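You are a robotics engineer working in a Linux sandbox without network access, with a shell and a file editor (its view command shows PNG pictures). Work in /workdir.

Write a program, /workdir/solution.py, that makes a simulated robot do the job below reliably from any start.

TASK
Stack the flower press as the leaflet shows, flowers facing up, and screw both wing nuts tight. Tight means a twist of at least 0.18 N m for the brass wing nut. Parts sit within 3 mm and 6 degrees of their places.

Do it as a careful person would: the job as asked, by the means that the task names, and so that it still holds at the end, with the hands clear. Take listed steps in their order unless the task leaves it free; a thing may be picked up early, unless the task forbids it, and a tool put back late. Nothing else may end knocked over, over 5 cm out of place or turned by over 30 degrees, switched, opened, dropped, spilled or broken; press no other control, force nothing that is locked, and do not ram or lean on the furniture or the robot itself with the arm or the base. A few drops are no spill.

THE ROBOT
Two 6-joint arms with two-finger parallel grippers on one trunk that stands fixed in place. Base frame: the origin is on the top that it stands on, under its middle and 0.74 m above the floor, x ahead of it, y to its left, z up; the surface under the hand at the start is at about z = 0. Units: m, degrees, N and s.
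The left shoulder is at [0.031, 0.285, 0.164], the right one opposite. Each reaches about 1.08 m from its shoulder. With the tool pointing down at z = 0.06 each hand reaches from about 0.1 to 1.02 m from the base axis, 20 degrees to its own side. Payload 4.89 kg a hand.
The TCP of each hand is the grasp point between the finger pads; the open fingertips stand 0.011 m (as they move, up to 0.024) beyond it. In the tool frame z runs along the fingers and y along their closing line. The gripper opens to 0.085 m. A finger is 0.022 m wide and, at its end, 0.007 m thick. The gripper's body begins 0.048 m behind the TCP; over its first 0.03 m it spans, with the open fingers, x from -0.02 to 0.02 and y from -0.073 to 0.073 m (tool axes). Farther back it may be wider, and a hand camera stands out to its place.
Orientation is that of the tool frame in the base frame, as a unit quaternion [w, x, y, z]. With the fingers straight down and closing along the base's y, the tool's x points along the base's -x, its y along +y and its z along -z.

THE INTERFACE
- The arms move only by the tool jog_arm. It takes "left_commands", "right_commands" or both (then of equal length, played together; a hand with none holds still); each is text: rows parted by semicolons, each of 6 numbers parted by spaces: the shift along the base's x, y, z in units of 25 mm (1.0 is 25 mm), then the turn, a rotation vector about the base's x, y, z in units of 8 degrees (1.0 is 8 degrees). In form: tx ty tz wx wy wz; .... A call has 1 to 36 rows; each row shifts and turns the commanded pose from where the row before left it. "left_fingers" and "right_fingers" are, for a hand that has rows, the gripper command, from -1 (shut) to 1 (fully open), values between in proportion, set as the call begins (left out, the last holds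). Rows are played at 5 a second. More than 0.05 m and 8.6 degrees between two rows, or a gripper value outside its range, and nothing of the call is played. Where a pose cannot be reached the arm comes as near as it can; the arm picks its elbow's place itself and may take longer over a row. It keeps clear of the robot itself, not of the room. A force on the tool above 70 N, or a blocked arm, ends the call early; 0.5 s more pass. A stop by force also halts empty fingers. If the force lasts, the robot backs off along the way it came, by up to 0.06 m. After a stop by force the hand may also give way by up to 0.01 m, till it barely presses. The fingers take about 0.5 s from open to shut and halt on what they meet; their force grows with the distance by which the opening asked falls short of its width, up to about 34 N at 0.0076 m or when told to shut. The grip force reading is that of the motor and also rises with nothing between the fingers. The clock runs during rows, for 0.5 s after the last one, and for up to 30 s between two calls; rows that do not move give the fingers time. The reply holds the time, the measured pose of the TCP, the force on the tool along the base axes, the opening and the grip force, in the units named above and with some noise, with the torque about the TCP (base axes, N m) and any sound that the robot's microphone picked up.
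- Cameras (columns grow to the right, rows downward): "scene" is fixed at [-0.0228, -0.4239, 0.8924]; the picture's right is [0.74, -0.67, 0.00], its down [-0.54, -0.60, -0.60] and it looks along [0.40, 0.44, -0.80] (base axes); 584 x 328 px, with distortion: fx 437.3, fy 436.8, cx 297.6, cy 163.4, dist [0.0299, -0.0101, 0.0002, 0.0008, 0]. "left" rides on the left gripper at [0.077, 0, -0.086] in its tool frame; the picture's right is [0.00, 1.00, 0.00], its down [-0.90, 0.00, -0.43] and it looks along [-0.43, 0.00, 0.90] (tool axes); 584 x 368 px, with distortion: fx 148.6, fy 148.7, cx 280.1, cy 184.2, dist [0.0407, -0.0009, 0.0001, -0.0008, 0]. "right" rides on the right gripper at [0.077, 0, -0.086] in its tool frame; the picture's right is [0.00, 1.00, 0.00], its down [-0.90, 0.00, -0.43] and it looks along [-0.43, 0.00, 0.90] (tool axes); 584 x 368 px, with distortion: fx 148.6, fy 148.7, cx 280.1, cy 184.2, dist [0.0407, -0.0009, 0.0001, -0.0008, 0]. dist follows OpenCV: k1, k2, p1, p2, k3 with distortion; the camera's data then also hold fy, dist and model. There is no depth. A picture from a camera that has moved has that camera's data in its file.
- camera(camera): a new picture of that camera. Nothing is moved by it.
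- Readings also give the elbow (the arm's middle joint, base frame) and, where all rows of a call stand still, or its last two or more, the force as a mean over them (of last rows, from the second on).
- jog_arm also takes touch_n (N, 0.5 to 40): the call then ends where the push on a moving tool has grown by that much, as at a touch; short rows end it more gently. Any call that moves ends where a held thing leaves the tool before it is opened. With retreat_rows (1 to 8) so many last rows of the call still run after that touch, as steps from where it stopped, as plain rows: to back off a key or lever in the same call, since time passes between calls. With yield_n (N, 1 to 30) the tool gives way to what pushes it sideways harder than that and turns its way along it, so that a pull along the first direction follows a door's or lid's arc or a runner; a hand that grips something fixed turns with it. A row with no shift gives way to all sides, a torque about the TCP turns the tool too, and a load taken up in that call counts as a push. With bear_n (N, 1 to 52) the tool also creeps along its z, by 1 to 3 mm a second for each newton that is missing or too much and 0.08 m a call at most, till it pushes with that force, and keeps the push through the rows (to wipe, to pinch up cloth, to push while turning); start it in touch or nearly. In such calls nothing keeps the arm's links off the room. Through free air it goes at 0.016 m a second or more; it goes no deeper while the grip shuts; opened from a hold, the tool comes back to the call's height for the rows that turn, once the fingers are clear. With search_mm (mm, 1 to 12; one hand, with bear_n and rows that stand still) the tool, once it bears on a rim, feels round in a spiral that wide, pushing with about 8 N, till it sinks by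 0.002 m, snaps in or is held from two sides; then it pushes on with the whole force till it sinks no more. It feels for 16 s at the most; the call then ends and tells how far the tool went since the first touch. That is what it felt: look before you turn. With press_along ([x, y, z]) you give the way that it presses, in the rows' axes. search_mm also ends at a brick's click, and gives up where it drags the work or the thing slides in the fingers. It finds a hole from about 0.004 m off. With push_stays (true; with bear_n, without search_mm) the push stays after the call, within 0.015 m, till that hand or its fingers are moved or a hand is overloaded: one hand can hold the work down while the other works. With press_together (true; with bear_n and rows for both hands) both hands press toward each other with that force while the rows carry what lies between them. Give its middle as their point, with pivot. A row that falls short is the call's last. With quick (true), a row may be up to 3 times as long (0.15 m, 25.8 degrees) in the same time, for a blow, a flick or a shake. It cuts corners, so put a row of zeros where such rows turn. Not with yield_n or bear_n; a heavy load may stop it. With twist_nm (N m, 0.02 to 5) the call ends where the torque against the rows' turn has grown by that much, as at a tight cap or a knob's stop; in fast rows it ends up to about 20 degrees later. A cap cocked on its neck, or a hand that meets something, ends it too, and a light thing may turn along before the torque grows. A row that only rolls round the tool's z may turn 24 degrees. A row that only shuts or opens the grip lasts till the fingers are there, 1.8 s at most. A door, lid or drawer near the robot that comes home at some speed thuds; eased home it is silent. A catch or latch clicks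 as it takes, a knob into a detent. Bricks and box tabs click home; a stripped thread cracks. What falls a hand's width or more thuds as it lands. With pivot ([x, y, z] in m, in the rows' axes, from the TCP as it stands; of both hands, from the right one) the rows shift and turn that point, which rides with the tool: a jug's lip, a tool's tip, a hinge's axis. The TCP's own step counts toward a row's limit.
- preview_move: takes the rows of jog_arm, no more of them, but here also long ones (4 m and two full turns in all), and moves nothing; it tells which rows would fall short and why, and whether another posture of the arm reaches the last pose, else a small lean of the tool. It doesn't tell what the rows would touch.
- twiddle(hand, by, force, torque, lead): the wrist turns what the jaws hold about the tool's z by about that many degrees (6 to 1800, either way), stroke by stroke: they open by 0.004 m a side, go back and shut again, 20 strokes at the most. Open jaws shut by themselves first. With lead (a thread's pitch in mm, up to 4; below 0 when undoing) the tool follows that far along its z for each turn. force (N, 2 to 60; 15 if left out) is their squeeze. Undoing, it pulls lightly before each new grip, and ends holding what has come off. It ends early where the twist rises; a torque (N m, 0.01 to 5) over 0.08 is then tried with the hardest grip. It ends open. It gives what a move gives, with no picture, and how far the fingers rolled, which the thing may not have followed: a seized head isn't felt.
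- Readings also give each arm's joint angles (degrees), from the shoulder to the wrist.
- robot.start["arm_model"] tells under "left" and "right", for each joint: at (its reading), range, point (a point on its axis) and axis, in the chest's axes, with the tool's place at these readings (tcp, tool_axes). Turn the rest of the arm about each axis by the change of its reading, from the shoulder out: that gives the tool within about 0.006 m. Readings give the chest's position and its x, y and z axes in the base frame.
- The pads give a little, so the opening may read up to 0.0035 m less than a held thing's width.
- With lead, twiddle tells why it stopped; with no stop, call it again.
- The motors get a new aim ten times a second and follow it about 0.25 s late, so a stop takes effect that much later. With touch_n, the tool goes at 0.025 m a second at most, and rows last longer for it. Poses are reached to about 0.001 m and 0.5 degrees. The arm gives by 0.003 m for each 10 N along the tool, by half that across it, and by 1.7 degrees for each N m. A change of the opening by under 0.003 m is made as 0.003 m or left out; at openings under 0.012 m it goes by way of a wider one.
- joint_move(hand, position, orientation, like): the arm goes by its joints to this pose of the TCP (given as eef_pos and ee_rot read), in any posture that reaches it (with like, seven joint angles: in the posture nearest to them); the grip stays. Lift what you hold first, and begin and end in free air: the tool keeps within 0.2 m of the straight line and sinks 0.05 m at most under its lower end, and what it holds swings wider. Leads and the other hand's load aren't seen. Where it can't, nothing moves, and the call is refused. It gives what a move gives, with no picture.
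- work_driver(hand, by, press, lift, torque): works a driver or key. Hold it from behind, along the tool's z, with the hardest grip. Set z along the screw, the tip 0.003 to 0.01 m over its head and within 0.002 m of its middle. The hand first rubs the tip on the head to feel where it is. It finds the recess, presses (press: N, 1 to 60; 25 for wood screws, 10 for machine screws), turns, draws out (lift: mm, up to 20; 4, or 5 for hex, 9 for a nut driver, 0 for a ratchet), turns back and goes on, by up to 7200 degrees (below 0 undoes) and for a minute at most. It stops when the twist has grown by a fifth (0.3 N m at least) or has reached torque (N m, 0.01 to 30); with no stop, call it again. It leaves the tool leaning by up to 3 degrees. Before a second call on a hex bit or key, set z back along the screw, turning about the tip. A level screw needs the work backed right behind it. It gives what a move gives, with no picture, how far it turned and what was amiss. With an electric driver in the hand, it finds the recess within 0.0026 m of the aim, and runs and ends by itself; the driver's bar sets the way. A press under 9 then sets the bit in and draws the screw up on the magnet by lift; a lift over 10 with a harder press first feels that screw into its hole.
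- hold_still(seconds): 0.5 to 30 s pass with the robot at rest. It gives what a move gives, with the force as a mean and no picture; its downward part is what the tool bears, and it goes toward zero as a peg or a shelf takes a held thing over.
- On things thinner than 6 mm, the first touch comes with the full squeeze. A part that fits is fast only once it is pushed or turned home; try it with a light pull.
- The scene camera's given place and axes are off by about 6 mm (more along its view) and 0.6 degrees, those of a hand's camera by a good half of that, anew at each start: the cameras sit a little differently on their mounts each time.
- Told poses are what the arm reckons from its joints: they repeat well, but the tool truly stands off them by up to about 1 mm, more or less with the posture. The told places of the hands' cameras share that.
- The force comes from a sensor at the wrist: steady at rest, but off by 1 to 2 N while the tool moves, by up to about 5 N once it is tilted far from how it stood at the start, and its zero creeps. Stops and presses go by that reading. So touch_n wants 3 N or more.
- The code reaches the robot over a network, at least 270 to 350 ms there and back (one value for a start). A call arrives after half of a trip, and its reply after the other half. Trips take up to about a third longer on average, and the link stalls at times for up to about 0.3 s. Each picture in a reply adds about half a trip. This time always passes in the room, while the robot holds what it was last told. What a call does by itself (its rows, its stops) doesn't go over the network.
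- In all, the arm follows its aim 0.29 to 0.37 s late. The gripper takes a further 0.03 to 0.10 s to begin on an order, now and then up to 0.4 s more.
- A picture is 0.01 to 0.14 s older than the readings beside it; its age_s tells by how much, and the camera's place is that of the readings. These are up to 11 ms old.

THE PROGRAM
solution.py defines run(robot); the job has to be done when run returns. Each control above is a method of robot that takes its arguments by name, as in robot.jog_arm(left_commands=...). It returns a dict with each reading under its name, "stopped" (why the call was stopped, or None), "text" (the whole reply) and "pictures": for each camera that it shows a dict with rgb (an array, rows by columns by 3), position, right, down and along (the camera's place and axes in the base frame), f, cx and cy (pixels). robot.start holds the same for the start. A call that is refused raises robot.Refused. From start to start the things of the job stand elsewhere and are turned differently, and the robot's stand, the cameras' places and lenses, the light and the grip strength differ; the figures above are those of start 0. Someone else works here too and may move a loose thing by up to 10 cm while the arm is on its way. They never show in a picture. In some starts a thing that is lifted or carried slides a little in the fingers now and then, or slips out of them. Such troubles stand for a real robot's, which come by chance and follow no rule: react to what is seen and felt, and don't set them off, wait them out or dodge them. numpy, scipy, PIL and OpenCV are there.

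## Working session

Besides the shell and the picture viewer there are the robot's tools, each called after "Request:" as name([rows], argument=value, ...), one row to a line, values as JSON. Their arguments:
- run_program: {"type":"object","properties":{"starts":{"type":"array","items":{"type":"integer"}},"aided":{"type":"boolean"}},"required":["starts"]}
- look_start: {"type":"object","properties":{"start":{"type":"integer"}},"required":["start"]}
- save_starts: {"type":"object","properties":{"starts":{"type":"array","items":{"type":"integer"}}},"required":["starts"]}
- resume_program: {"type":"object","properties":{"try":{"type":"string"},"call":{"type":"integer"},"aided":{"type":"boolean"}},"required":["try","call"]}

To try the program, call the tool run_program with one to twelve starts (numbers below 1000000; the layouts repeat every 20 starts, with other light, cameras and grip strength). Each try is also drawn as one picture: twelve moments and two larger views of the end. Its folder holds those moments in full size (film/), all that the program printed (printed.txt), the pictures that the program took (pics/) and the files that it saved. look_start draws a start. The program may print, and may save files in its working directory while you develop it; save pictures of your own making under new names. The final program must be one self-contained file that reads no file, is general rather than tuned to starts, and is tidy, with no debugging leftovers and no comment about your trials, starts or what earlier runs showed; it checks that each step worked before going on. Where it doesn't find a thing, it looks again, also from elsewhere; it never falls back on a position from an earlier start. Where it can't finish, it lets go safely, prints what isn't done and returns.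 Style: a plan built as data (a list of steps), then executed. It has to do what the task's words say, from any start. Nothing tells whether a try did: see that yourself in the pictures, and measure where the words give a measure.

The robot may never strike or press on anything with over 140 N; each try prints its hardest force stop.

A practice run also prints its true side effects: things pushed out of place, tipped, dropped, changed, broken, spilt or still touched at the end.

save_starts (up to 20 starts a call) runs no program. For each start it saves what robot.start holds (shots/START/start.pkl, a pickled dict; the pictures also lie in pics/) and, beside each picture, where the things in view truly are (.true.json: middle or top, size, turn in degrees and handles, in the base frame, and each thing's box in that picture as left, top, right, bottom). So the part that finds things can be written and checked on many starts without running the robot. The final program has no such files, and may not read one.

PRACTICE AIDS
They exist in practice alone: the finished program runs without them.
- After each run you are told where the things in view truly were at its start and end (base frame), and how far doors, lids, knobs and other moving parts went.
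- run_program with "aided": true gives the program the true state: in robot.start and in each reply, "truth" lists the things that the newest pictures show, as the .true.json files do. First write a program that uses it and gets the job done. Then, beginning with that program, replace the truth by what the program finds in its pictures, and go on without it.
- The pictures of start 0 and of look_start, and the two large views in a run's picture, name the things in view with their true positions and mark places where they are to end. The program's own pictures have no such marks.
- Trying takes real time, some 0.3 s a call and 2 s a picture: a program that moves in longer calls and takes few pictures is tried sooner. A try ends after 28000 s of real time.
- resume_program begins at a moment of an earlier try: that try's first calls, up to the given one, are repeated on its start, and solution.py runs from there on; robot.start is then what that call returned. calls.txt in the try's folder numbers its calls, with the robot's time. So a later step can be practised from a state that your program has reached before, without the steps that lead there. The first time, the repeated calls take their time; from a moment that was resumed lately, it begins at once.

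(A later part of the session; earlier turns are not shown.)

Request:
run_program(starts=[200,201,202,203,204,205,206,207,208,209,210,211], aided=false)

```text
start 200: the program ran to its end; ended at 1040 s after 559 calls; force stops 0; side effects: none; picture: runs/024_start200/film.png
truly, at the start (base frame, m): yellow blotter pad middle [0.22, -0.19, 0.025], turned -90.0 degrees; pink blotter pad middle [0.305, 0.27, 0.025], turned -90.0 degrees; blue blotter pad middle [0.305, -0.19, 0.025], turned -90.0 degrees; white cover pad middle [0.22, 0.27, 0.025], turned -90.0 degrees; flower press top middle [0.37, 0.04, 0.027], turned -90.0 degrees; brass wing nut middle [0.412, 0.2, 0.019], turned -132.0 degrees; brass wing nut middle [0.446, 0.119, 0.019], turned 101.0 degrees; flower press leaflet middle [0.595, 0.026, 0.133], turned -92.0 degrees; grey project board middle [0.32, 0.04, 0.011], turned -90.0 degrees; flower press base middle [0.265, 0.04, 0.045], turned -90.0 degrees
truly, at the end (base frame, m): yellow blotter pad middle [0.265, 0.04, 0.031], turned -90.0 degrees; pink blotter pad middle [0.264, 0.041, 0.039], turned -90.0 degrees; blue blotter pad middle [0.264, 0.041, 0.047], turned -90.0 degrees; white cover pad middle [0.264, 0.04, 0.055], turned -91.0 degrees; flower press top middle [0.265, 0.04, 0.065], turned -90.0 degrees; brass wing nut middle [0.264, -0.032, 0.08], turned 167.0 degrees; brass wing nut middle [0.266, 0.112, 0.08], turned -2.0 degrees; flower press base middle [0.265, 0.04, 0.045], turned -91.0 degrees; grey project board middle [0.32, 0.04, 0.011], turned -90.0 degrees; flower press leaflet middle [0.595, 0.026, 0.133], turned -92.0 degrees
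nut 1: 0.30 N m after 6.1 turns
nut 2: 0.28 N m after 6.1 turns
nut 2: 0.32 N m after 6.2 turns
nut 1: 0.31 N m after 6.2 turns
Done.

start 201: the program ran to its end; ended at 2121 s after 1078 calls; force stops 0; side effects: none; picture: runs/024_start201/film.png
truly, at the start (base frame, m): yellow blotter pad middle [0.22, -0.14, 0.025], turned -90.0 degrees; pink blotter pad middle [0.305, 0.32, 0.025], turned -90.0 degrees; blue blotter pad middle [0.305, -0.14, 0.025], turned -90.0 degrees; white cover pad middle [0.22, 0.32, 0.025], turned -90.0 degrees; flower press top middle [0.37, 0.09, 0.027], turned -90.0 degrees; brass wing nut middle [0.46, 0.146, 0.019], turned 72.0 degrees; brass wing nut middle [0.483, 0.031, 0.01], turned -129.0 degrees; flower press leaflet middle [0.601, 0.09, 0.133], turned -90.0 degrees; grey project board middle [0.32, 0.09, 0.011], turned -90.0 degrees; flower press base middle [0.265, 0.09, 0.045], turned -90.0 degrees
truly, at the end (base frame, m): yellow blotter pad middle [0.265, 0.092, 0.031], turned -90.0 degrees; pink blotter pad middle [0.265, 0.091, 0.039], turned -90.0 degrees; blue blotter pad middle [0.265, 0.091, 0.047], turned -90.0 degrees; white cover pad middle [0.266, 0.091, 0.055], turned -90.0 degrees; flower press top middle [0.266, 0.091, 0.065], turned -90.0 degrees; brass wing nut middle [0.268, 0.134, 0.08], turned -132.0 degrees; brass wing nut middle [0.265, 0.111, 0.08], turned -9.0 degrees; flower press base middle [0.265, 0.09, 0.045], turned -90.0 degrees; grey project board middle [0.32, 0.09, 0.011], turned -90.0 degrees; flower press leaflet middle [0.601, 0.09, 0.133], turned -90.0 degrees
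screw the first wing nut tight: the part slipped out of the fingers
screw the first wing nut tight: no loose wing nut is in sight
screw the first wing nut tight: no loose wing nut is in sight
screw the first wing nut tight: no loose wing nut is in sight
screw the first wing nut tight: no loose wing nut is in sight
screw the first wing nut tight: no loose wing nut is in sight
screw the first wing nut tight: no loose wing nut is in sight
screw the first wing nut tight: no loose wing nut is in sight
screw the first wing nut tight: no loose wing nut is in sight
screw the first wing nut tight: no loose wing nut is in sight
screw the first wing nut tight: no loose wing nut is in sight
screw the first wing nut tight: no loose wing nut is in sight
Not done: screw the first wing nut tight; screw the second wing nut tight; check the second wing nut; check the first wing nut; take the hand away

start 202: the program ran to its end; ended at 1076 s after 599 calls; force stops 0; side effects: none; picture: runs/024_start202/film.png
truly, at the start (base frame, m): yellow blotter pad middle [0.27, -0.24, 0.025], turned -90.0 degrees; pink blotter pad middle [0.355, 0.22, 0.025], turned -90.0 degrees; blue blotter pad middle [0.355, -0.24, 0.025], turned -90.0 degrees; white cover pad middle [0.27, 0.22, 0.025], turned -90.0 degrees; flower press top middle [0.42, -0.01, 0.027], turned -90.0 degrees; brass wing nut middle [0.543, -0.132, 0.007], turned -97.0 degrees; brass wing nut middle [0.498, -0.101, 0.019], turned 108.0 degrees; flower press leaflet middle [0.651, -0.01, 0.133], turned -90.0 degrees; grey project board middle [0.37, -0.01, 0.011], turned -90.0 degrees; curing chamber leaflet middle [0.614, -0.88, 0.153], turned -90.0 degrees; flower press base middle [0.315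, -0.01, 0.045], turned -90.0 degrees
truly, at the end (base frame, m): yellow blotter pad middle [0.314, -0.009, 0.031], turned -91.0 degrees; pink blotter pad middle [0.314, -0.009, 0.039], turned -91.0 degrees; blue blotter pad middle [0.314, -0.009, 0.047], turned -91.0 degrees; white cover pad middle [0.314, -0.009, 0.055], turned -91.0 degrees; flower press top middle [0.314, -0.009, 0.065], turned -91.0 degrees; brass wing nut middle [0.316, 0.063, 0.08], turned -26.0 degrees; brass wing nut middle [0.314, -0.081, 0.08], turned -29.0 degrees; flower press base middle [0.315, -0.009, 0.045], turned -91.0 degrees; grey project board middle [0.37, -0.01, 0.011], turned -90.0 degrees; flower press leaflet middle [0.651, -0.01, 0.133], turned -90.0 degrees
nut 1: 0.30 N m after 6.1 turns
nut 2: 0.35 N m after 6.1 turns
nut 2: 0.37 N m after 6.2 turns
nut 1: 0.30 N m after 6.2 turns
Done.

start 203: the program ran to its end; ended at 1047 s after 574 calls; force stops 0; side effects: none; picture: runs/024_start203/film.png
truly, at the start (base frame, m): yellow blotter pad middle [0.22, -0.14, 0.025], turned -90.0 degrees; pink blotter pad middle [0.305, 0.32, 0.025], turned -90.0 degrees; blue blotter pad middle [0.305, -0.14, 0.025], turned -90.0 degrees; white cover pad middle [0.22, 0.32, 0.025], turned -90.0 degrees; flower press top middle [0.37, 0.09, 0.027], turned -90.0 degrees; brass wing nut middle [0.415, 0.213, 0.019], turned 130.0 degrees; brass wing nut middle [0.436, -0.039, 0.019], turned 1.0 degrees; flower press leaflet middle [0.582, 0.041, 0.133], turned -90.0 degrees; grey project board middle [0.32, 0.09, 0.011], turned -90.0 degrees; flower press base middle [0.265, 0.09, 0.045], turned -90.0 degrees
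truly, at the end (base frame, m): yellow blotter pad middle [0.265, 0.089, 0.031], turned -91.0 degrees; pink blotter pad middle [0.265, 0.089, 0.039], turned -91.0 degrees; blue blotter pad middle [0.265, 0.089, 0.047], turned -91.0 degrees; white cover pad middle [0.265, 0.089, 0.055], turned -91.0 degrees; flower press top middle [0.266, 0.089, 0.065], turned -91.0 degrees; brass wing nut middle [0.266, 0.162, 0.08], turned 178.0 degrees; brass wing nut middle [0.264, 0.018, 0.08], turned 142.0 degrees; flower press base middle [0.265, 0.09, 0.045], turned -91.0 degrees; grey project board middle [0.32, 0.09, 0.011], turned -90.0 degrees; flower press leaflet middle [0.582, 0.041, 0.133], turned -90.0 degrees
nut 1: 0.31 N m after 6.2 turns
nut 2: 0.29 N m after 6.2 turns
nut 2: 0.35 N m after 6.3 turns
nut 1: 0.29 N m after 6.2 turns
Done.

start 204: the program ran to its end; ended at 1358 s after 750 calls; force stops 0; side effects: none; picture: runs/024_start204/film.png
truly, at the start (base frame, m): yellow blotter pad middle [0.22, -0.14, 0.025], turned -90.0 degrees; pink blotter pad middle [0.305, 0.32, 0.025], turned -90.0 degrees; blue blotter pad middle [0.305, -0.14, 0.025], turned -90.0 degrees; white cover pad middle [0.22, 0.32, 0.025], turned -90.0 degrees; flower press top middle [0.37, 0.09, 0.027], turned -90.0 degrees; brass wing nut middle [0.378, 0.311, 0.019], turned 64.0 degrees; brass wing nut middle [0.439, -0.047, 0.019], turned -86.0 degrees; flower press leaflet middle [0.594, 0.145, 0.133], turned -93.0 degrees; grey project board middle [0.32, 0.09, 0.011], turned -90.0 degrees; flower press base middle [0.265, 0.09, 0.045], turned -90.0 degrees
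truly, at the end (base frame, m): yellow blotter pad middle [0.265, 0.09, 0.031], turned -91.0 degrees; pink blotter pad middle [0.265, 0.089, 0.039], turned -90.0 degrees; blue blotter pad middle [0.265, 0.089, 0.047], turned -90.0 degrees; white cover pad middle [0.265, 0.089, 0.055], turned -90.0 degrees; flower press top middle [0.266, 0.089, 0.065], turned -91.0 degrees; brass wing nut middle [0.266, 0.161, 0.08], turned 178.0 degrees; brass wing nut middle [0.264, 0.017, 0.08], turned -15.0 degrees; flower press base middle [0.265, 0.089, 0.045], turned -91.0 degrees; grey project board middle [0.32, 0.09, 0.011], turned -90.0 degrees; flower press leaflet middle [0.594, 0.145, 0.133], turned -93.0 degrees
nut 1: 0.29 N m after 6.1 turns
nut 2: 0.33 N m after 6.2 turns
nut 2: 0.33 N m after 6.2 turns
nut 1: 0.32 N m after 6.2 turns
Done.

start 205: the program ran to its end; ended at 1031 s after 557 calls; force stops 0; side effects: none; picture: runs/024_start205/film.png
truly, at the start (base frame, m): yellow blotter pad middle [0.22, -0.14, 0.025], turned -90.0 degrees; pink blotter pad middle [0.305, 0.32, 0.025], turned -90.0 degrees; blue blotter pad middle [0.305, -0.14, 0.025], turned -90.0 degrees; white cover pad middle [0.22, 0.32, 0.025], turned -90.0 degrees; flower press top middle [0.37, 0.09, 0.027], turned -90.0 degrees; brass wing nut middle [0.442, 0.279, 0.019], turned 165.0 degrees; brass wing nut middle [0.457, 0.162, 0.019], turned 39.0 degrees; flower press leaflet middle [0.603, 0.094, 0.133], turned -90.0 degrees
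truly, at the end (base frame, m): yellow blotter pad middle [0.264, 0.09, 0.031], turned -90.0 degrees; pink blotter pad middle [0.264, 0.091, 0.039], turned -90.0 degrees; blue blotter pad middle [0.264, 0.089, 0.047], turned -90.0 degrees; white cover pad middle [0.265, 0.09, 0.055], turned -90.0 degrees; flower press top middle [0.264, 0.09, 0.065], turned -91.0 degrees; brass wing nut middle [0.264, 0.018, 0.08], turned 170.0 degrees; brass wing nut middle [0.265, 0.162, 0.08], turned 176.0 degrees; flower press base middle [0.265, 0.09, 0.045], turned -91.0 degrees; grey project board middle [0.32, 0.09, 0.011], turned -90.0 degrees; flower press leaflet middle [0.603, 0.094, 0.133], turned -90.0 degrees
nut 1: 0.31 N m after 6.1 turns
nut 2: 0.30 N m after 6.1 turns
nut 2: 0.32 N m after 6.2 turns
nut 1: 0.31 N m after 6.2 turns
Done.

start 206: the program ran to its end; ended at 2188 s after 1107 calls; force stops 0; side effects: none; picture: runs/024_start206/film.png
truly, at the start (base frame, m): yellow blotter pad middle [0.22, -0.14, 0.025], turned -90.0 degrees; pink blotter pad middle [0.305, 0.32, 0.025], turned -90.0 degrees; blue blotter pad middle [0.305, -0.14, 0.025], turned -90.0 degrees; white cover pad middle [0.22, 0.32, 0.025], turned -90.0 degrees; flower press top middle [0.37, 0.09, 0.027], turned -90.0 degrees; brass wing nut middle [0.411, -0.046, 0.019], turned -76.0 degrees; brass wing nut middle [0.481, -0.094, 0.009], turned 15.0 degrees; flower press leaflet middle [0.601, 0.09, 0.133], turned -90.0 degrees; grey project board middle [0.32, 0.09, 0.011], turned -90.0 degrees; flower press base middle [0.265, 0.09, 0.045], turned -90.0 degrees
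truly, at the end (base frame, m): yellow blotter pad middle [0.265, 0.09, 0.031], turned -90.0 degrees; pink blotter pad middle [0.265, 0.09, 0.039], turned -90.0 degrees; blue blotter pad middle [0.266, 0.091, 0.047], turned -90.0 degrees; white cover pad middle [0.265, 0.091, 0.055], turned -90.0 degrees; flower press top middle [0.265, 0.091, 0.065], turned -90.0 degrees; brass wing nut middle [0.277, 0.133, 0.08], turned 78.0 degrees; brass wing nut middle [0.266, 0.123, 0.08], turned -80.0 degrees; flower press base middle [0.265, 0.09, 0.045], turned -90.0 degrees; grey project board middle [0.32, 0.09, 0.011], turned -90.0 degrees; flower press leaflet middle [0.601, 0.09, 0.133], turned -90.0 degrees
screw the first wing nut tight: the part slipped out of the fingers
screw the first wing nut tight: no loose wing nut is in sight
screw the first wing nut tight: no loose wing nut is in sight
screw the first wing nut tight: no loose wing nut is in sight
screw the first wing nut tight: no loose wing nut is in sight
screw the first wing nut tight: no loose wing nut is in sight
screw the first wing nut tight: no loose wing nut is in sight
screw the first wing nut tight: no loose wing nut is in sight
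screw the first wing nut tight: no loose wing nut is in sight
screw the first wing nut tight: no loose wing nut is in sight
screw the first wing nut tight: no loose wing nut is in sight
screw the first wing nut tight: no loose wing nut is in sight
Not done: screw the first wing nut tight; screw the second wing nut tight; check the second wing nut; check the first wing nut; take the hand away

start 207: the program ran to its end; ended at 1721 s after 940 calls; force stops 0; side effects: none; picture: runs/024_start207/film.png
truly, at the start (base frame, m): yellow blotter pad middle [0.22, -0.14, 0.025], turned -90.0 degrees; pink blotter pad middle [0.305, 0.32, 0.025], turned -90.0 degrees; blue blotter pad middle [0.305, -0.14, 0.025], turned -90.0 degrees; white cover pad middle [0.22, 0.32, 0.025], turned -90.0 degrees; flower press top middle [0.37, 0.09, 0.027], turned -90.0 degrees; brass wing nut middle [0.43, 0.082, 0.019], turned -38.0 degrees; brass wing nut middle [0.369, -0.107, 0.019], turned 43.0 degrees; flower press leaflet middle [0.594, 0.104, 0.133], turned -92.0 degrees; grey project board middle [0.32, 0.09, 0.011], turned -90.0 degrees; flower press base middle [0.265, 0.09, 0.045], turned -90.0 degrees
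truly, at the end (base frame, m): yellow blotter pad middle [0.267, 0.089, 0.031], turned -91.0 degrees; pink blotter pad middle [0.268, 0.089, 0.039], turned -91.0 degrees; blue blotter pad middle [0.267, 0.09, 0.047], turned -91.0 degrees; white cover pad middle [0.267, 0.089, 0.055], turned -91.0 degrees; flower press top middle [0.268, 0.089, 0.065], turned -90.0 degrees; brass wing nut middle [0.266, 0.017, 0.08], turned 174.0 degrees; brass wing nut middle [0.268, 0.161, 0.08], turned 7.0 degrees; flower press base middle [0.267, 0.089, 0.045], turned -91.0 degrees; grey project board middle [0.322, 0.088, 0.011], turned -90.0 degrees; flower press leaflet middle [0.594, 0.104, 0.133], turned -92.0 degrees
stack the yellow pad: the part slipped out of the fingers
nut 1: 0.28 N m after 6.1 turns
screw the second wing nut tight: the part slipped out of the fingers
screw the second wing nut tight: the part slipped out of the fingers
screw the second wing nut tight: the nut did not stay on its bolt
screw the second wing nut tight: the jaws did not close on the part as expected
screw the second wing nut tight: the hand was stopped: stopped in row 1 (right hand): the force on the tool changed by as much as was asked; the commanded pose now lies on the row's line, as far along as the tool got
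nut 2: 0.29 N m after 6.2 turns
check the second wing nut: the nut is not down on the press
check the second wing nut: the nut is not down on the press
check the second wing nut: the nut is not down on the press
check the second wing nut: the nut is not down on the press
check the second wing nut: the nut is not down on the press
check the second wing nut: the nut is not down on the press
check the second wing nut: the nut is not down on the press
check the second wing nut: the nut is not down on the press
check the second wing nut: the nut is not down on the press
check the second wing nut: the nut is not down on the press
check the second wing nut: the nut is not down on the press
check the second wing nut: the nut is not down on the press
Not done: check the second wing nut; check the first wing nut; take the hand away

start 208: the program ran to its end; ended at 1223 s after 636 calls; force stops 0; side effects: none; picture: runs/024_start208/film.png
truly, at the start (base frame, m): yellow blotter pad middle [0.22, -0.14, 0.025], turned -90.0 degrees; pink blotter pad middle [0.305, 0.32, 0.025], turned -90.0 degrees; blue blotter pad middle [0.305, -0.14, 0.025], turned -90.0 degrees; white cover pad middle [0.22, 0.32, 0.025], turned -90.0 degrees; flower press top middle [0.37, 0.09, 0.027], turned -90.0 degrees; brass wing nut middle [0.481, 0.254, 0.012], turned 139.0 degrees; brass wing nut middle [0.369, -0.046, 0.019], turned -115.0 degrees; flower press leaflet middle [0.601, 0.09, 0.133], turned -90.0 degrees; grey project board middle [0.32, 0.09, 0.011], turned -90.0 degrees; flower press base middle [0.265, 0.09, 0.045], turned -90.0 degrees
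truly, at the end (base frame, m): yellow blotter pad middle [0.267, 0.092, 0.031], turned -91.0 degrees; pink blotter pad middle [0.266, 0.091, 0.039], turned -91.0 degrees; blue blotter pad middle [0.266, 0.091, 0.047], turned -90.0 degrees; white cover pad middle [0.266, 0.091, 0.055], turned -90.0 degrees; flower press top middle [0.266, 0.091, 0.065], turned -90.0 degrees; brass wing nut middle [0.266, 0.163, 0.08], turned 2.0 degrees; brass wing nut middle [0.264, 0.019, 0.08], turned 175.0 degrees; flower press base middle [0.265, 0.091, 0.045], turned -91.0 degrees; grey project board middle [0.32, 0.09, 0.011], turned -90.0 degrees; flower press leaflet middle [0.601, 0.09, 0.133], turned -90.0 degrees
screw the first wing nut tight: the part slipped out of the fingers
nut 1: 0.31 N m after 6.1 turns
nut 2: 0.32 N m after 6.1 turns
nut 2: 0.30 N m after 6.2 turns
nut 1: 0.32 N m after 6.2 turns
Done.

start 209: the program ran to its end; ended at 1060 s after 576 calls; force stops 0; side effects: none; picture: runs/024_start209/film.png
truly, at the start (base frame, m): yellow blotter pad middle [0.22, -0.14, 0.025], turned -90.0 degrees; pink blotter pad middle [0.305, 0.32, 0.025], turned -90.0 degrees; blue blotter pad middle [0.305, -0.14, 0.025], turned -90.0 degrees; white cover pad middle [0.22, 0.32, 0.025], turned -90.0 degrees; flower press top middle [0.37, 0.09, 0.027], turned -90.0 degrees; brass wing nut middle [0.463, 0.27, 0.019], turned -114.0 degrees; brass wing nut middle [0.436, 0.019, 0.019], turned -59.0 degrees; flower press leaflet middle [0.601, 0.113, 0.133], turned -90.0 degrees; grey project board middle [0.32, 0.09, 0.011], turned -90.0 degrees; flower press base middle [0.265, 0.09, 0.045], turned -90.0 degrees
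truly, at the end (base frame, m): yellow blotter pad middle [0.264, 0.091, 0.031], turned -90.0 degrees; pink blotter pad middle [0.264, 0.091, 0.039], turned -91.0 degrees; blue blotter pad middle [0.265, 0.091, 0.047], turned -91.0 degrees; white cover pad middle [0.264, 0.091, 0.055], turned -90.0 degrees; flower press top middle [0.265, 0.091, 0.065], turned -91.0 degrees; brass wing nut middle [0.264, 0.019, 0.08], turned 168.0 degrees; brass wing nut middle [0.266, 0.163, 0.08], turned -11.0 degrees; flower press base middle [0.265, 0.091, 0.045], turned -91.0 degrees; grey project board middle [0.32, 0.09, 0.011], turned -90.0 degrees; flower press leaflet middle [0.601, 0.113, 0.133], turned -90.0 degrees
nut 1: 0.29 N m after 6.1 turns
nut 2: 0.33 N m after 6.2 turns
nut 2: 0.35 N m after 6.3 turns
nut 1: 0.31 N m after 6.2 turns
Done.

start 210: the program ran to its end; ended at 1056 s after 582 calls; force stops 0; side effects: none; picture: runs/024_start210/film.png
truly, at the start (base frame, m): yellow blotter pad middle [0.27, -0.24, 0.025], turned -90.0 degrees; pink blotter pad middle [0.355, 0.22, 0.025], turned -90.0 degrees; blue blotter pad middle [0.355, -0.24, 0.025], turned -90.0 degrees; white cover pad middle [0.27, 0.22, 0.025], turned -90.0 degrees; flower press top middle [0.42, -0.01, 0.027], turned -90.0 degrees; brass wing nut middle [0.488, 0.048, 0.019], turned 22.0 degrees; brass wing nut middle [0.504, -0.192, 0.019], turned 11.0 degrees; flower press leaflet middle [0.651, -0.01, 0.133], turned -90.0 degrees; grey project board middle [0.37, -0.01, 0.011], turned -90.0 degrees; flower press base middle [0.315, -0.01, 0.045], turned -90.0 degrees
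truly, at the end (base frame, m): yellow blotter pad middle [0.315, -0.009, 0.031], turned -90.0 degrees; pink blotter pad middle [0.314, -0.009, 0.039], turned -91.0 degrees; blue blotter pad middle [0.314, -0.009, 0.047], turned -91.0 degrees; white cover pad middle [0.314, -0.009, 0.055], turned -91.0 degrees; flower press top middle [0.314, -0.009, 0.065], turned -91.0 degrees; brass wing nut middle [0.314, -0.081, 0.08], turned 154.0 degrees; brass wing nut middle [0.316, 0.063, 0.08], turned 164.0 degrees; flower press base middle [0.315, -0.009, 0.045], turned -91.0 degrees; grey project board middle [0.37, -0.01, 0.011], turned -90.0 degrees; flower press leaflet middle [0.651, -0.01, 0.133], turned -90.0 degrees
nut 1: 0.29 N m after 6.1 turns
nut 2: 0.31 N m after 6.2 turns
nut 2: 0.34 N m after 6.2 turns
nut 1: 0.33 N m after 6.2 turns
Done.

start 211: the program ran to its end; ended at 1017 s after 589 calls; force stops 0; side effects: none; picture: runs/024_start211/film.png
truly, at the start (base frame, m): yellow blotter pad middle [0.22, -0.14, 0.025], turned -90.0 degrees; pink blotter pad middle [0.305, 0.32, 0.025], turned -90.0 degrees; blue blotter pad middle [0.305, -0.14, 0.025], turned -90.0 degrees; white cover pad middle [0.22, 0.32, 0.025], turned -90.0 degrees; flower press top middle [0.37, 0.09, 0.027], turned -90.0 degrees; brass wing nut middle [0.456, 0.006, 0.019], turned -92.0 degrees; brass wing nut middle [0.451, -0.07, 0.019], turned -141.0 degrees; flower press leaflet middle [0.601, 0.09, 0.133], turned -90.0 degrees; grey project board middle [0.32, 0.09, 0.011], turned -90.0 degrees
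truly, at the end (base frame, m): yellow blotter pad middle [0.265, 0.089, 0.031], turned -90.0 degrees; pink blotter pad middle [0.265, 0.089, 0.039], turned -90.0 degrees; blue blotter pad middle [0.265, 0.089, 0.047], turned -90.0 degrees; white cover pad middle [0.265, 0.089, 0.055], turned -90.0 degrees; flower press top middle [0.266, 0.089, 0.065], turned -90.0 degrees; brass wing nut middle [0.264, 0.018, 0.08], turned -8.0 degrees; brass wing nut middle [0.266, 0.162, 0.08], turned -2.0 degrees; flower press base middle [0.265, 0.09, 0.045], turned -91.0 degrees; grey project board middle [0.32, 0.09, 0.011], turned -90.0 degrees; flower press leaflet middle [0.601, 0.09, 0.133], turned -90.0 degrees
nut 1: 0.38 N m after 6.2 turns
nut 2: 0.29 N m after 6.2 turns
nut 2: 0.31 N m after 6.3 turns
nut 1: 0.28 N m after 6.2 turns
Done.
```

```bash
cd /workdir; cp solution.py dev/solution_024.py; ls runs/024_start207/pics | wc -l; ls runs/024_start207/pics | tail -90 | grep png | tr '\n' ' '; ls runs/024_start201/pics | grep png | sed -n '45,75p' | tr '\n' ' '; cat runs/024_start207/pics/$(ls runs/024_start207/pics | grep json | tail -1)
```

```text
276
563_right.png 566_right.png 569_right.png 583_right.png 586_right.png 589_right.png 592_right.png 605_right.png 609_right.png 620_right.png 626_right.png 629_right.png 632_right.png 635_right.png 639_right.png 642_right.png 645_right.png 648_right.png 651_right.png 654_right.png 675_right.png 678_right.png 681_right.png 684_right.png 701_right.png 704_right.png 708_right.png 711_right.png 714_right.png 717_right.png 726_right.png 730_right.png 742_right.png 750_right.png 935_right.png 941_right.png 947_right.png 953_right.png 959_right.png 965_right.png 972_right.png 978_right.png 984_right.png 990_right.png 996_right.png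 1065_right.png 1068_right.png 106_right.png 1071_right.png 1077_right.png 1081_right.png 1084_right.png 1087_right.png 1090_right.png 1093_right.png 1096_right.png 1099_right.png 1102_right.png 1105_right.png 1108_right.png 1111_right.png 1114_right.png 1117_right.png 1120_right.png 1123_right.png 1126_right.png 1129_right.png 1132_right.png 1136_right.png 1139_right.png 1142_right.png 1145_right.png 121_right.png 132_right.png 136_right.png 139_right.png {"position": [0.2731, 0.1612, 0.2008], "right": [-1.0, 0.0011, 0.0013], "down": [0.0015, 0.9021, 0.4315], "along": [-0.0006, 0.4315, -0.9021], "f": 148.6, "cx": 280.1, "cy": 184.2, "fy": 148.7, "dist": [0.0407, -0.0009, 0.0001, -0.0008, 0], "model": "radial", "age_s": 0.043}
```

View /workdir/runs/024_start207/film.png

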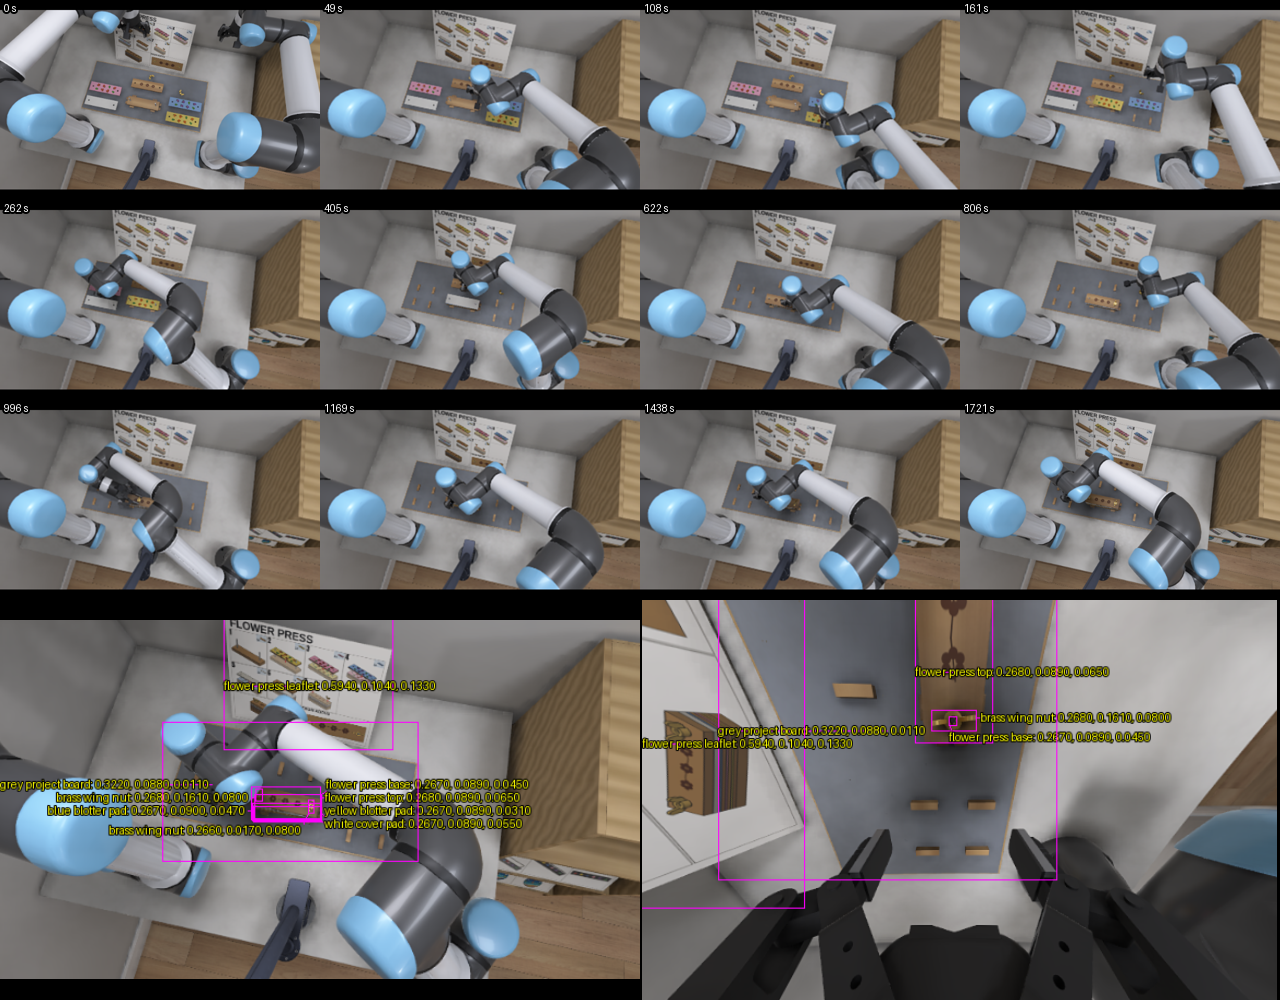

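```bash
cd /workdir && ls -la --time-style=full-iso solution.py dev/final.py runs/024_start200/ runs/024_start206/film.png runs/021_start100/film.png runs/022_start104/film.png runs/023_start110/film.png | cut -c1-140; ls -la --time-style=full-iso runs/024_start200/pics | sed -n '4,6p' | cut -c1-120; python3 - <<'E'
import cv2, numpy as np, json, glob
def cr(run,n,pt,h=45,k=3):
    im=cv2.imread(f'runs/{run}/pics/{n:03d}_right.png'); d=json.load(open(f'runs/{run}/pics/{n:03d}_right.json'))
    v=np.array(pt)-d['position']; x,y,z=(v@np.array(d[a]) for a in ('right','down','along')); x/=z;y/=z; r=1+0.04*(x*x+y*y)
    c=np.clip([int(x*r*d['f']+d['cx']),int(y*r*d['f']+d['cy'])],0,[583,367])
    im=cv2.copyMakeBorder(im,h,h,h,h,0)[c[1]:c[1]+2*h,c[0]:c[0]+2*h]; im=cv2.resize(im,None,fx=k,fy=k,interpolation=cv2.INTER_CUBIC)
    cv2.putText(im,str(n),(3,14),0,.5,(0,0,255),1); return im
ns=sorted(int(f.split('/')[-1].split('_')[0]) for f in glob.glob('runs/024_start207/pics/*_right.png'))
ns=[n for n in ns if n>=626][:32]; print(ns)
ims=[cr('024_start207',n,(0.266,0.15,0.08),36,2.5) for n in ns]
while len(ims)%8: ims.append(0*ims[0])
cv2.imwrite('v/a.png',np.vstack([np.hstack(ims[i:i+8]) for i in range(0,len(ims),8)]))
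E
sed -n '626,760p' runs/024_start207/calls.txt | awk '{printf "%s:%s%s ", $1,$2,substr($4,1,1)}'
```

```text
-rw-r--r-- 1 agent agent    2209 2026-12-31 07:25:03.673755025 +0000 dev/final.py
-rw-r--r-- 1 agent agent 1389187 1970-01-01 00:00:00.000000000 +0000 runs/021_start100/film.png
-rw-r--r-- 1 agent agent 1448288 1970-01-01 00:00:00.000000000 +0000 runs/022_start104/film.png
-rw-r--r-- 1 agent agent 1465036 1970-01-01 00:00:00.000000000 +0000 runs/023_start110/film.png
-rw-r--r-- 1 agent agent 1406581 1970-01-01 00:00:00.000000000 +0000 runs/024_start206/film.png
-rw-r--r-- 1 agent agent   88351 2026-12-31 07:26:07.949299911 +0000 solution.py

runs/024_start200/:
total 1564
drwxr-xr-x  4 agent agent    4096 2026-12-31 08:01:02.241658086 +0000 .
drwxr-xr-x 89 agent agent    4096 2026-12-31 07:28:05.469746861 +0000 ..
-rw-r--r--  1 agent agent   10974 1970-01-01 00:00:00.000000000 +0000 calls.txt
drwxr-xr-x  2 agent agent    4096 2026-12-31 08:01:02.181658089 +0000 film
-rw-r--r--  1 agent agent 1476821 1970-01-01 00:00:00.000000000 +0000 film.png
drwxr-xr-x  2 agent agent    4096 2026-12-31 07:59:42.914907876 +0000 pics
-rw-r--r--  1 agent agent     134 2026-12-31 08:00:36.891827289 +0000 printed.txt
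-rw-r--r--  1 agent agent   88351 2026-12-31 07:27:33.270128899 +0000 solution.py
-rw-r--r-- 1 agent agent    273 1970-01-01 00:00:00.000000000 +0000 000_left.json
-rw-r--r-- 1 agent agent 272170 1970-01-01 00:00:00.000000000 +0000 000_left.png
-rw-r--r-- 1 agent agent    274 1970-01-01 00:00:00.000000000 +0000 000_right.json
[626, 629, 632, 635, 639, 642, 645, 648, 651, 654, 675, 678, 681, 684, 701, 704, 708, 711, 714, 717, 726, 730, 742, 750, 935, 941, 947, 953, 959, 965, 972, 978]
626:1188.2c 627:1190.0j 628:1191.7j 629:1193.1j 630:1194.5j 631:1195.9j 632:1197.9j 633:1199.3j 634:1200.7j 635:1202.1j 636:1203.4j 637:1205.6j 638:1207.0j 639:1208.8j 640:1210.2j 641:1216.2j 642:1217.6j 643:1218.0c 644:1224.2j 645:1225.6j 646:1225.9c 647:1231.7j 648:1233.2j 649:1233.5c 650:1236.9j 651:1238.3j 652:1238.7c 653:1242.1j 654:1243.6j 655:1244.0c 656:1248.4j 657:1249.8j 658:1250.2c 659:1251.9j 660:1253.3j 661:1254.7j 662:1256.0j 663:1258.0j 664:1259.4j 665:1260.8j 666:1262.2j 667:1262.5c 668:1271.0j 669:1272.9j 670:1274.2j 671:1274.6c 672:1276.4j 673:1277.8j 674:1279.2j 675:1280.5j 676:1282.1j 677:1288.3j 678:1290.1j 679:1291.3j 680:1297.0j 681:1298.4j 682:1298.8c 683:1301.4j 684:1303.7j 685:1305.1j 686:1306.4j 687:1307.8j 688:1309.8j 689:1311.1j 690:1311.5c 691:1314.1j 692:1316.1j 693:1317.5j 694:1318.9j 695:1320.3j 696:1321.6j 697:1323.2j 698:1325.3j 699:1327.1j 700:1329.8j 701:1331.2j 702:1332.5j 703:1333.9j 704:1335.5j 705:1337.1j 706:1341.7j 707:1344.0j 708:1346.6j 709:1348.0j 710:1349.4j 711:1352.8j 712:1354.4j 713:1356.0j 714:1357.5j 715:1359.1j 716:1360.7j 717:1362.3j 718:1363.9j 719:1365.5j 720:1367.0j 721:1368.6j 722:1370.2j 723:1371.8j 724:1373.3j 725:1374.9j 726:1376.5j 727:1378.1j 728:1379.7j 729:1381.2j 730:1382.8j 731:1384.4j 732:1386.0j 733:1387.6j 734:1389.2j 735:1390.8j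 736:1392.4j 737:1394.0j 738:1395.6j 739:1397.2j 740:1398.7j 741:1400.4j 742:1402.0j 743:1403.6j 744:1405.2j 745:1406.8j 746:1408.3j 747:1410.0j 748:1411.5j 749:1413.1j 750:1414.7j 751:1416.3j 752:1417.9j 753:1419.5j 754:1421.1j 755:1422.7j 756:1424.5j 757:1427.1j 758:1428.5j 759:1429.8j 760:1432.1j 
```

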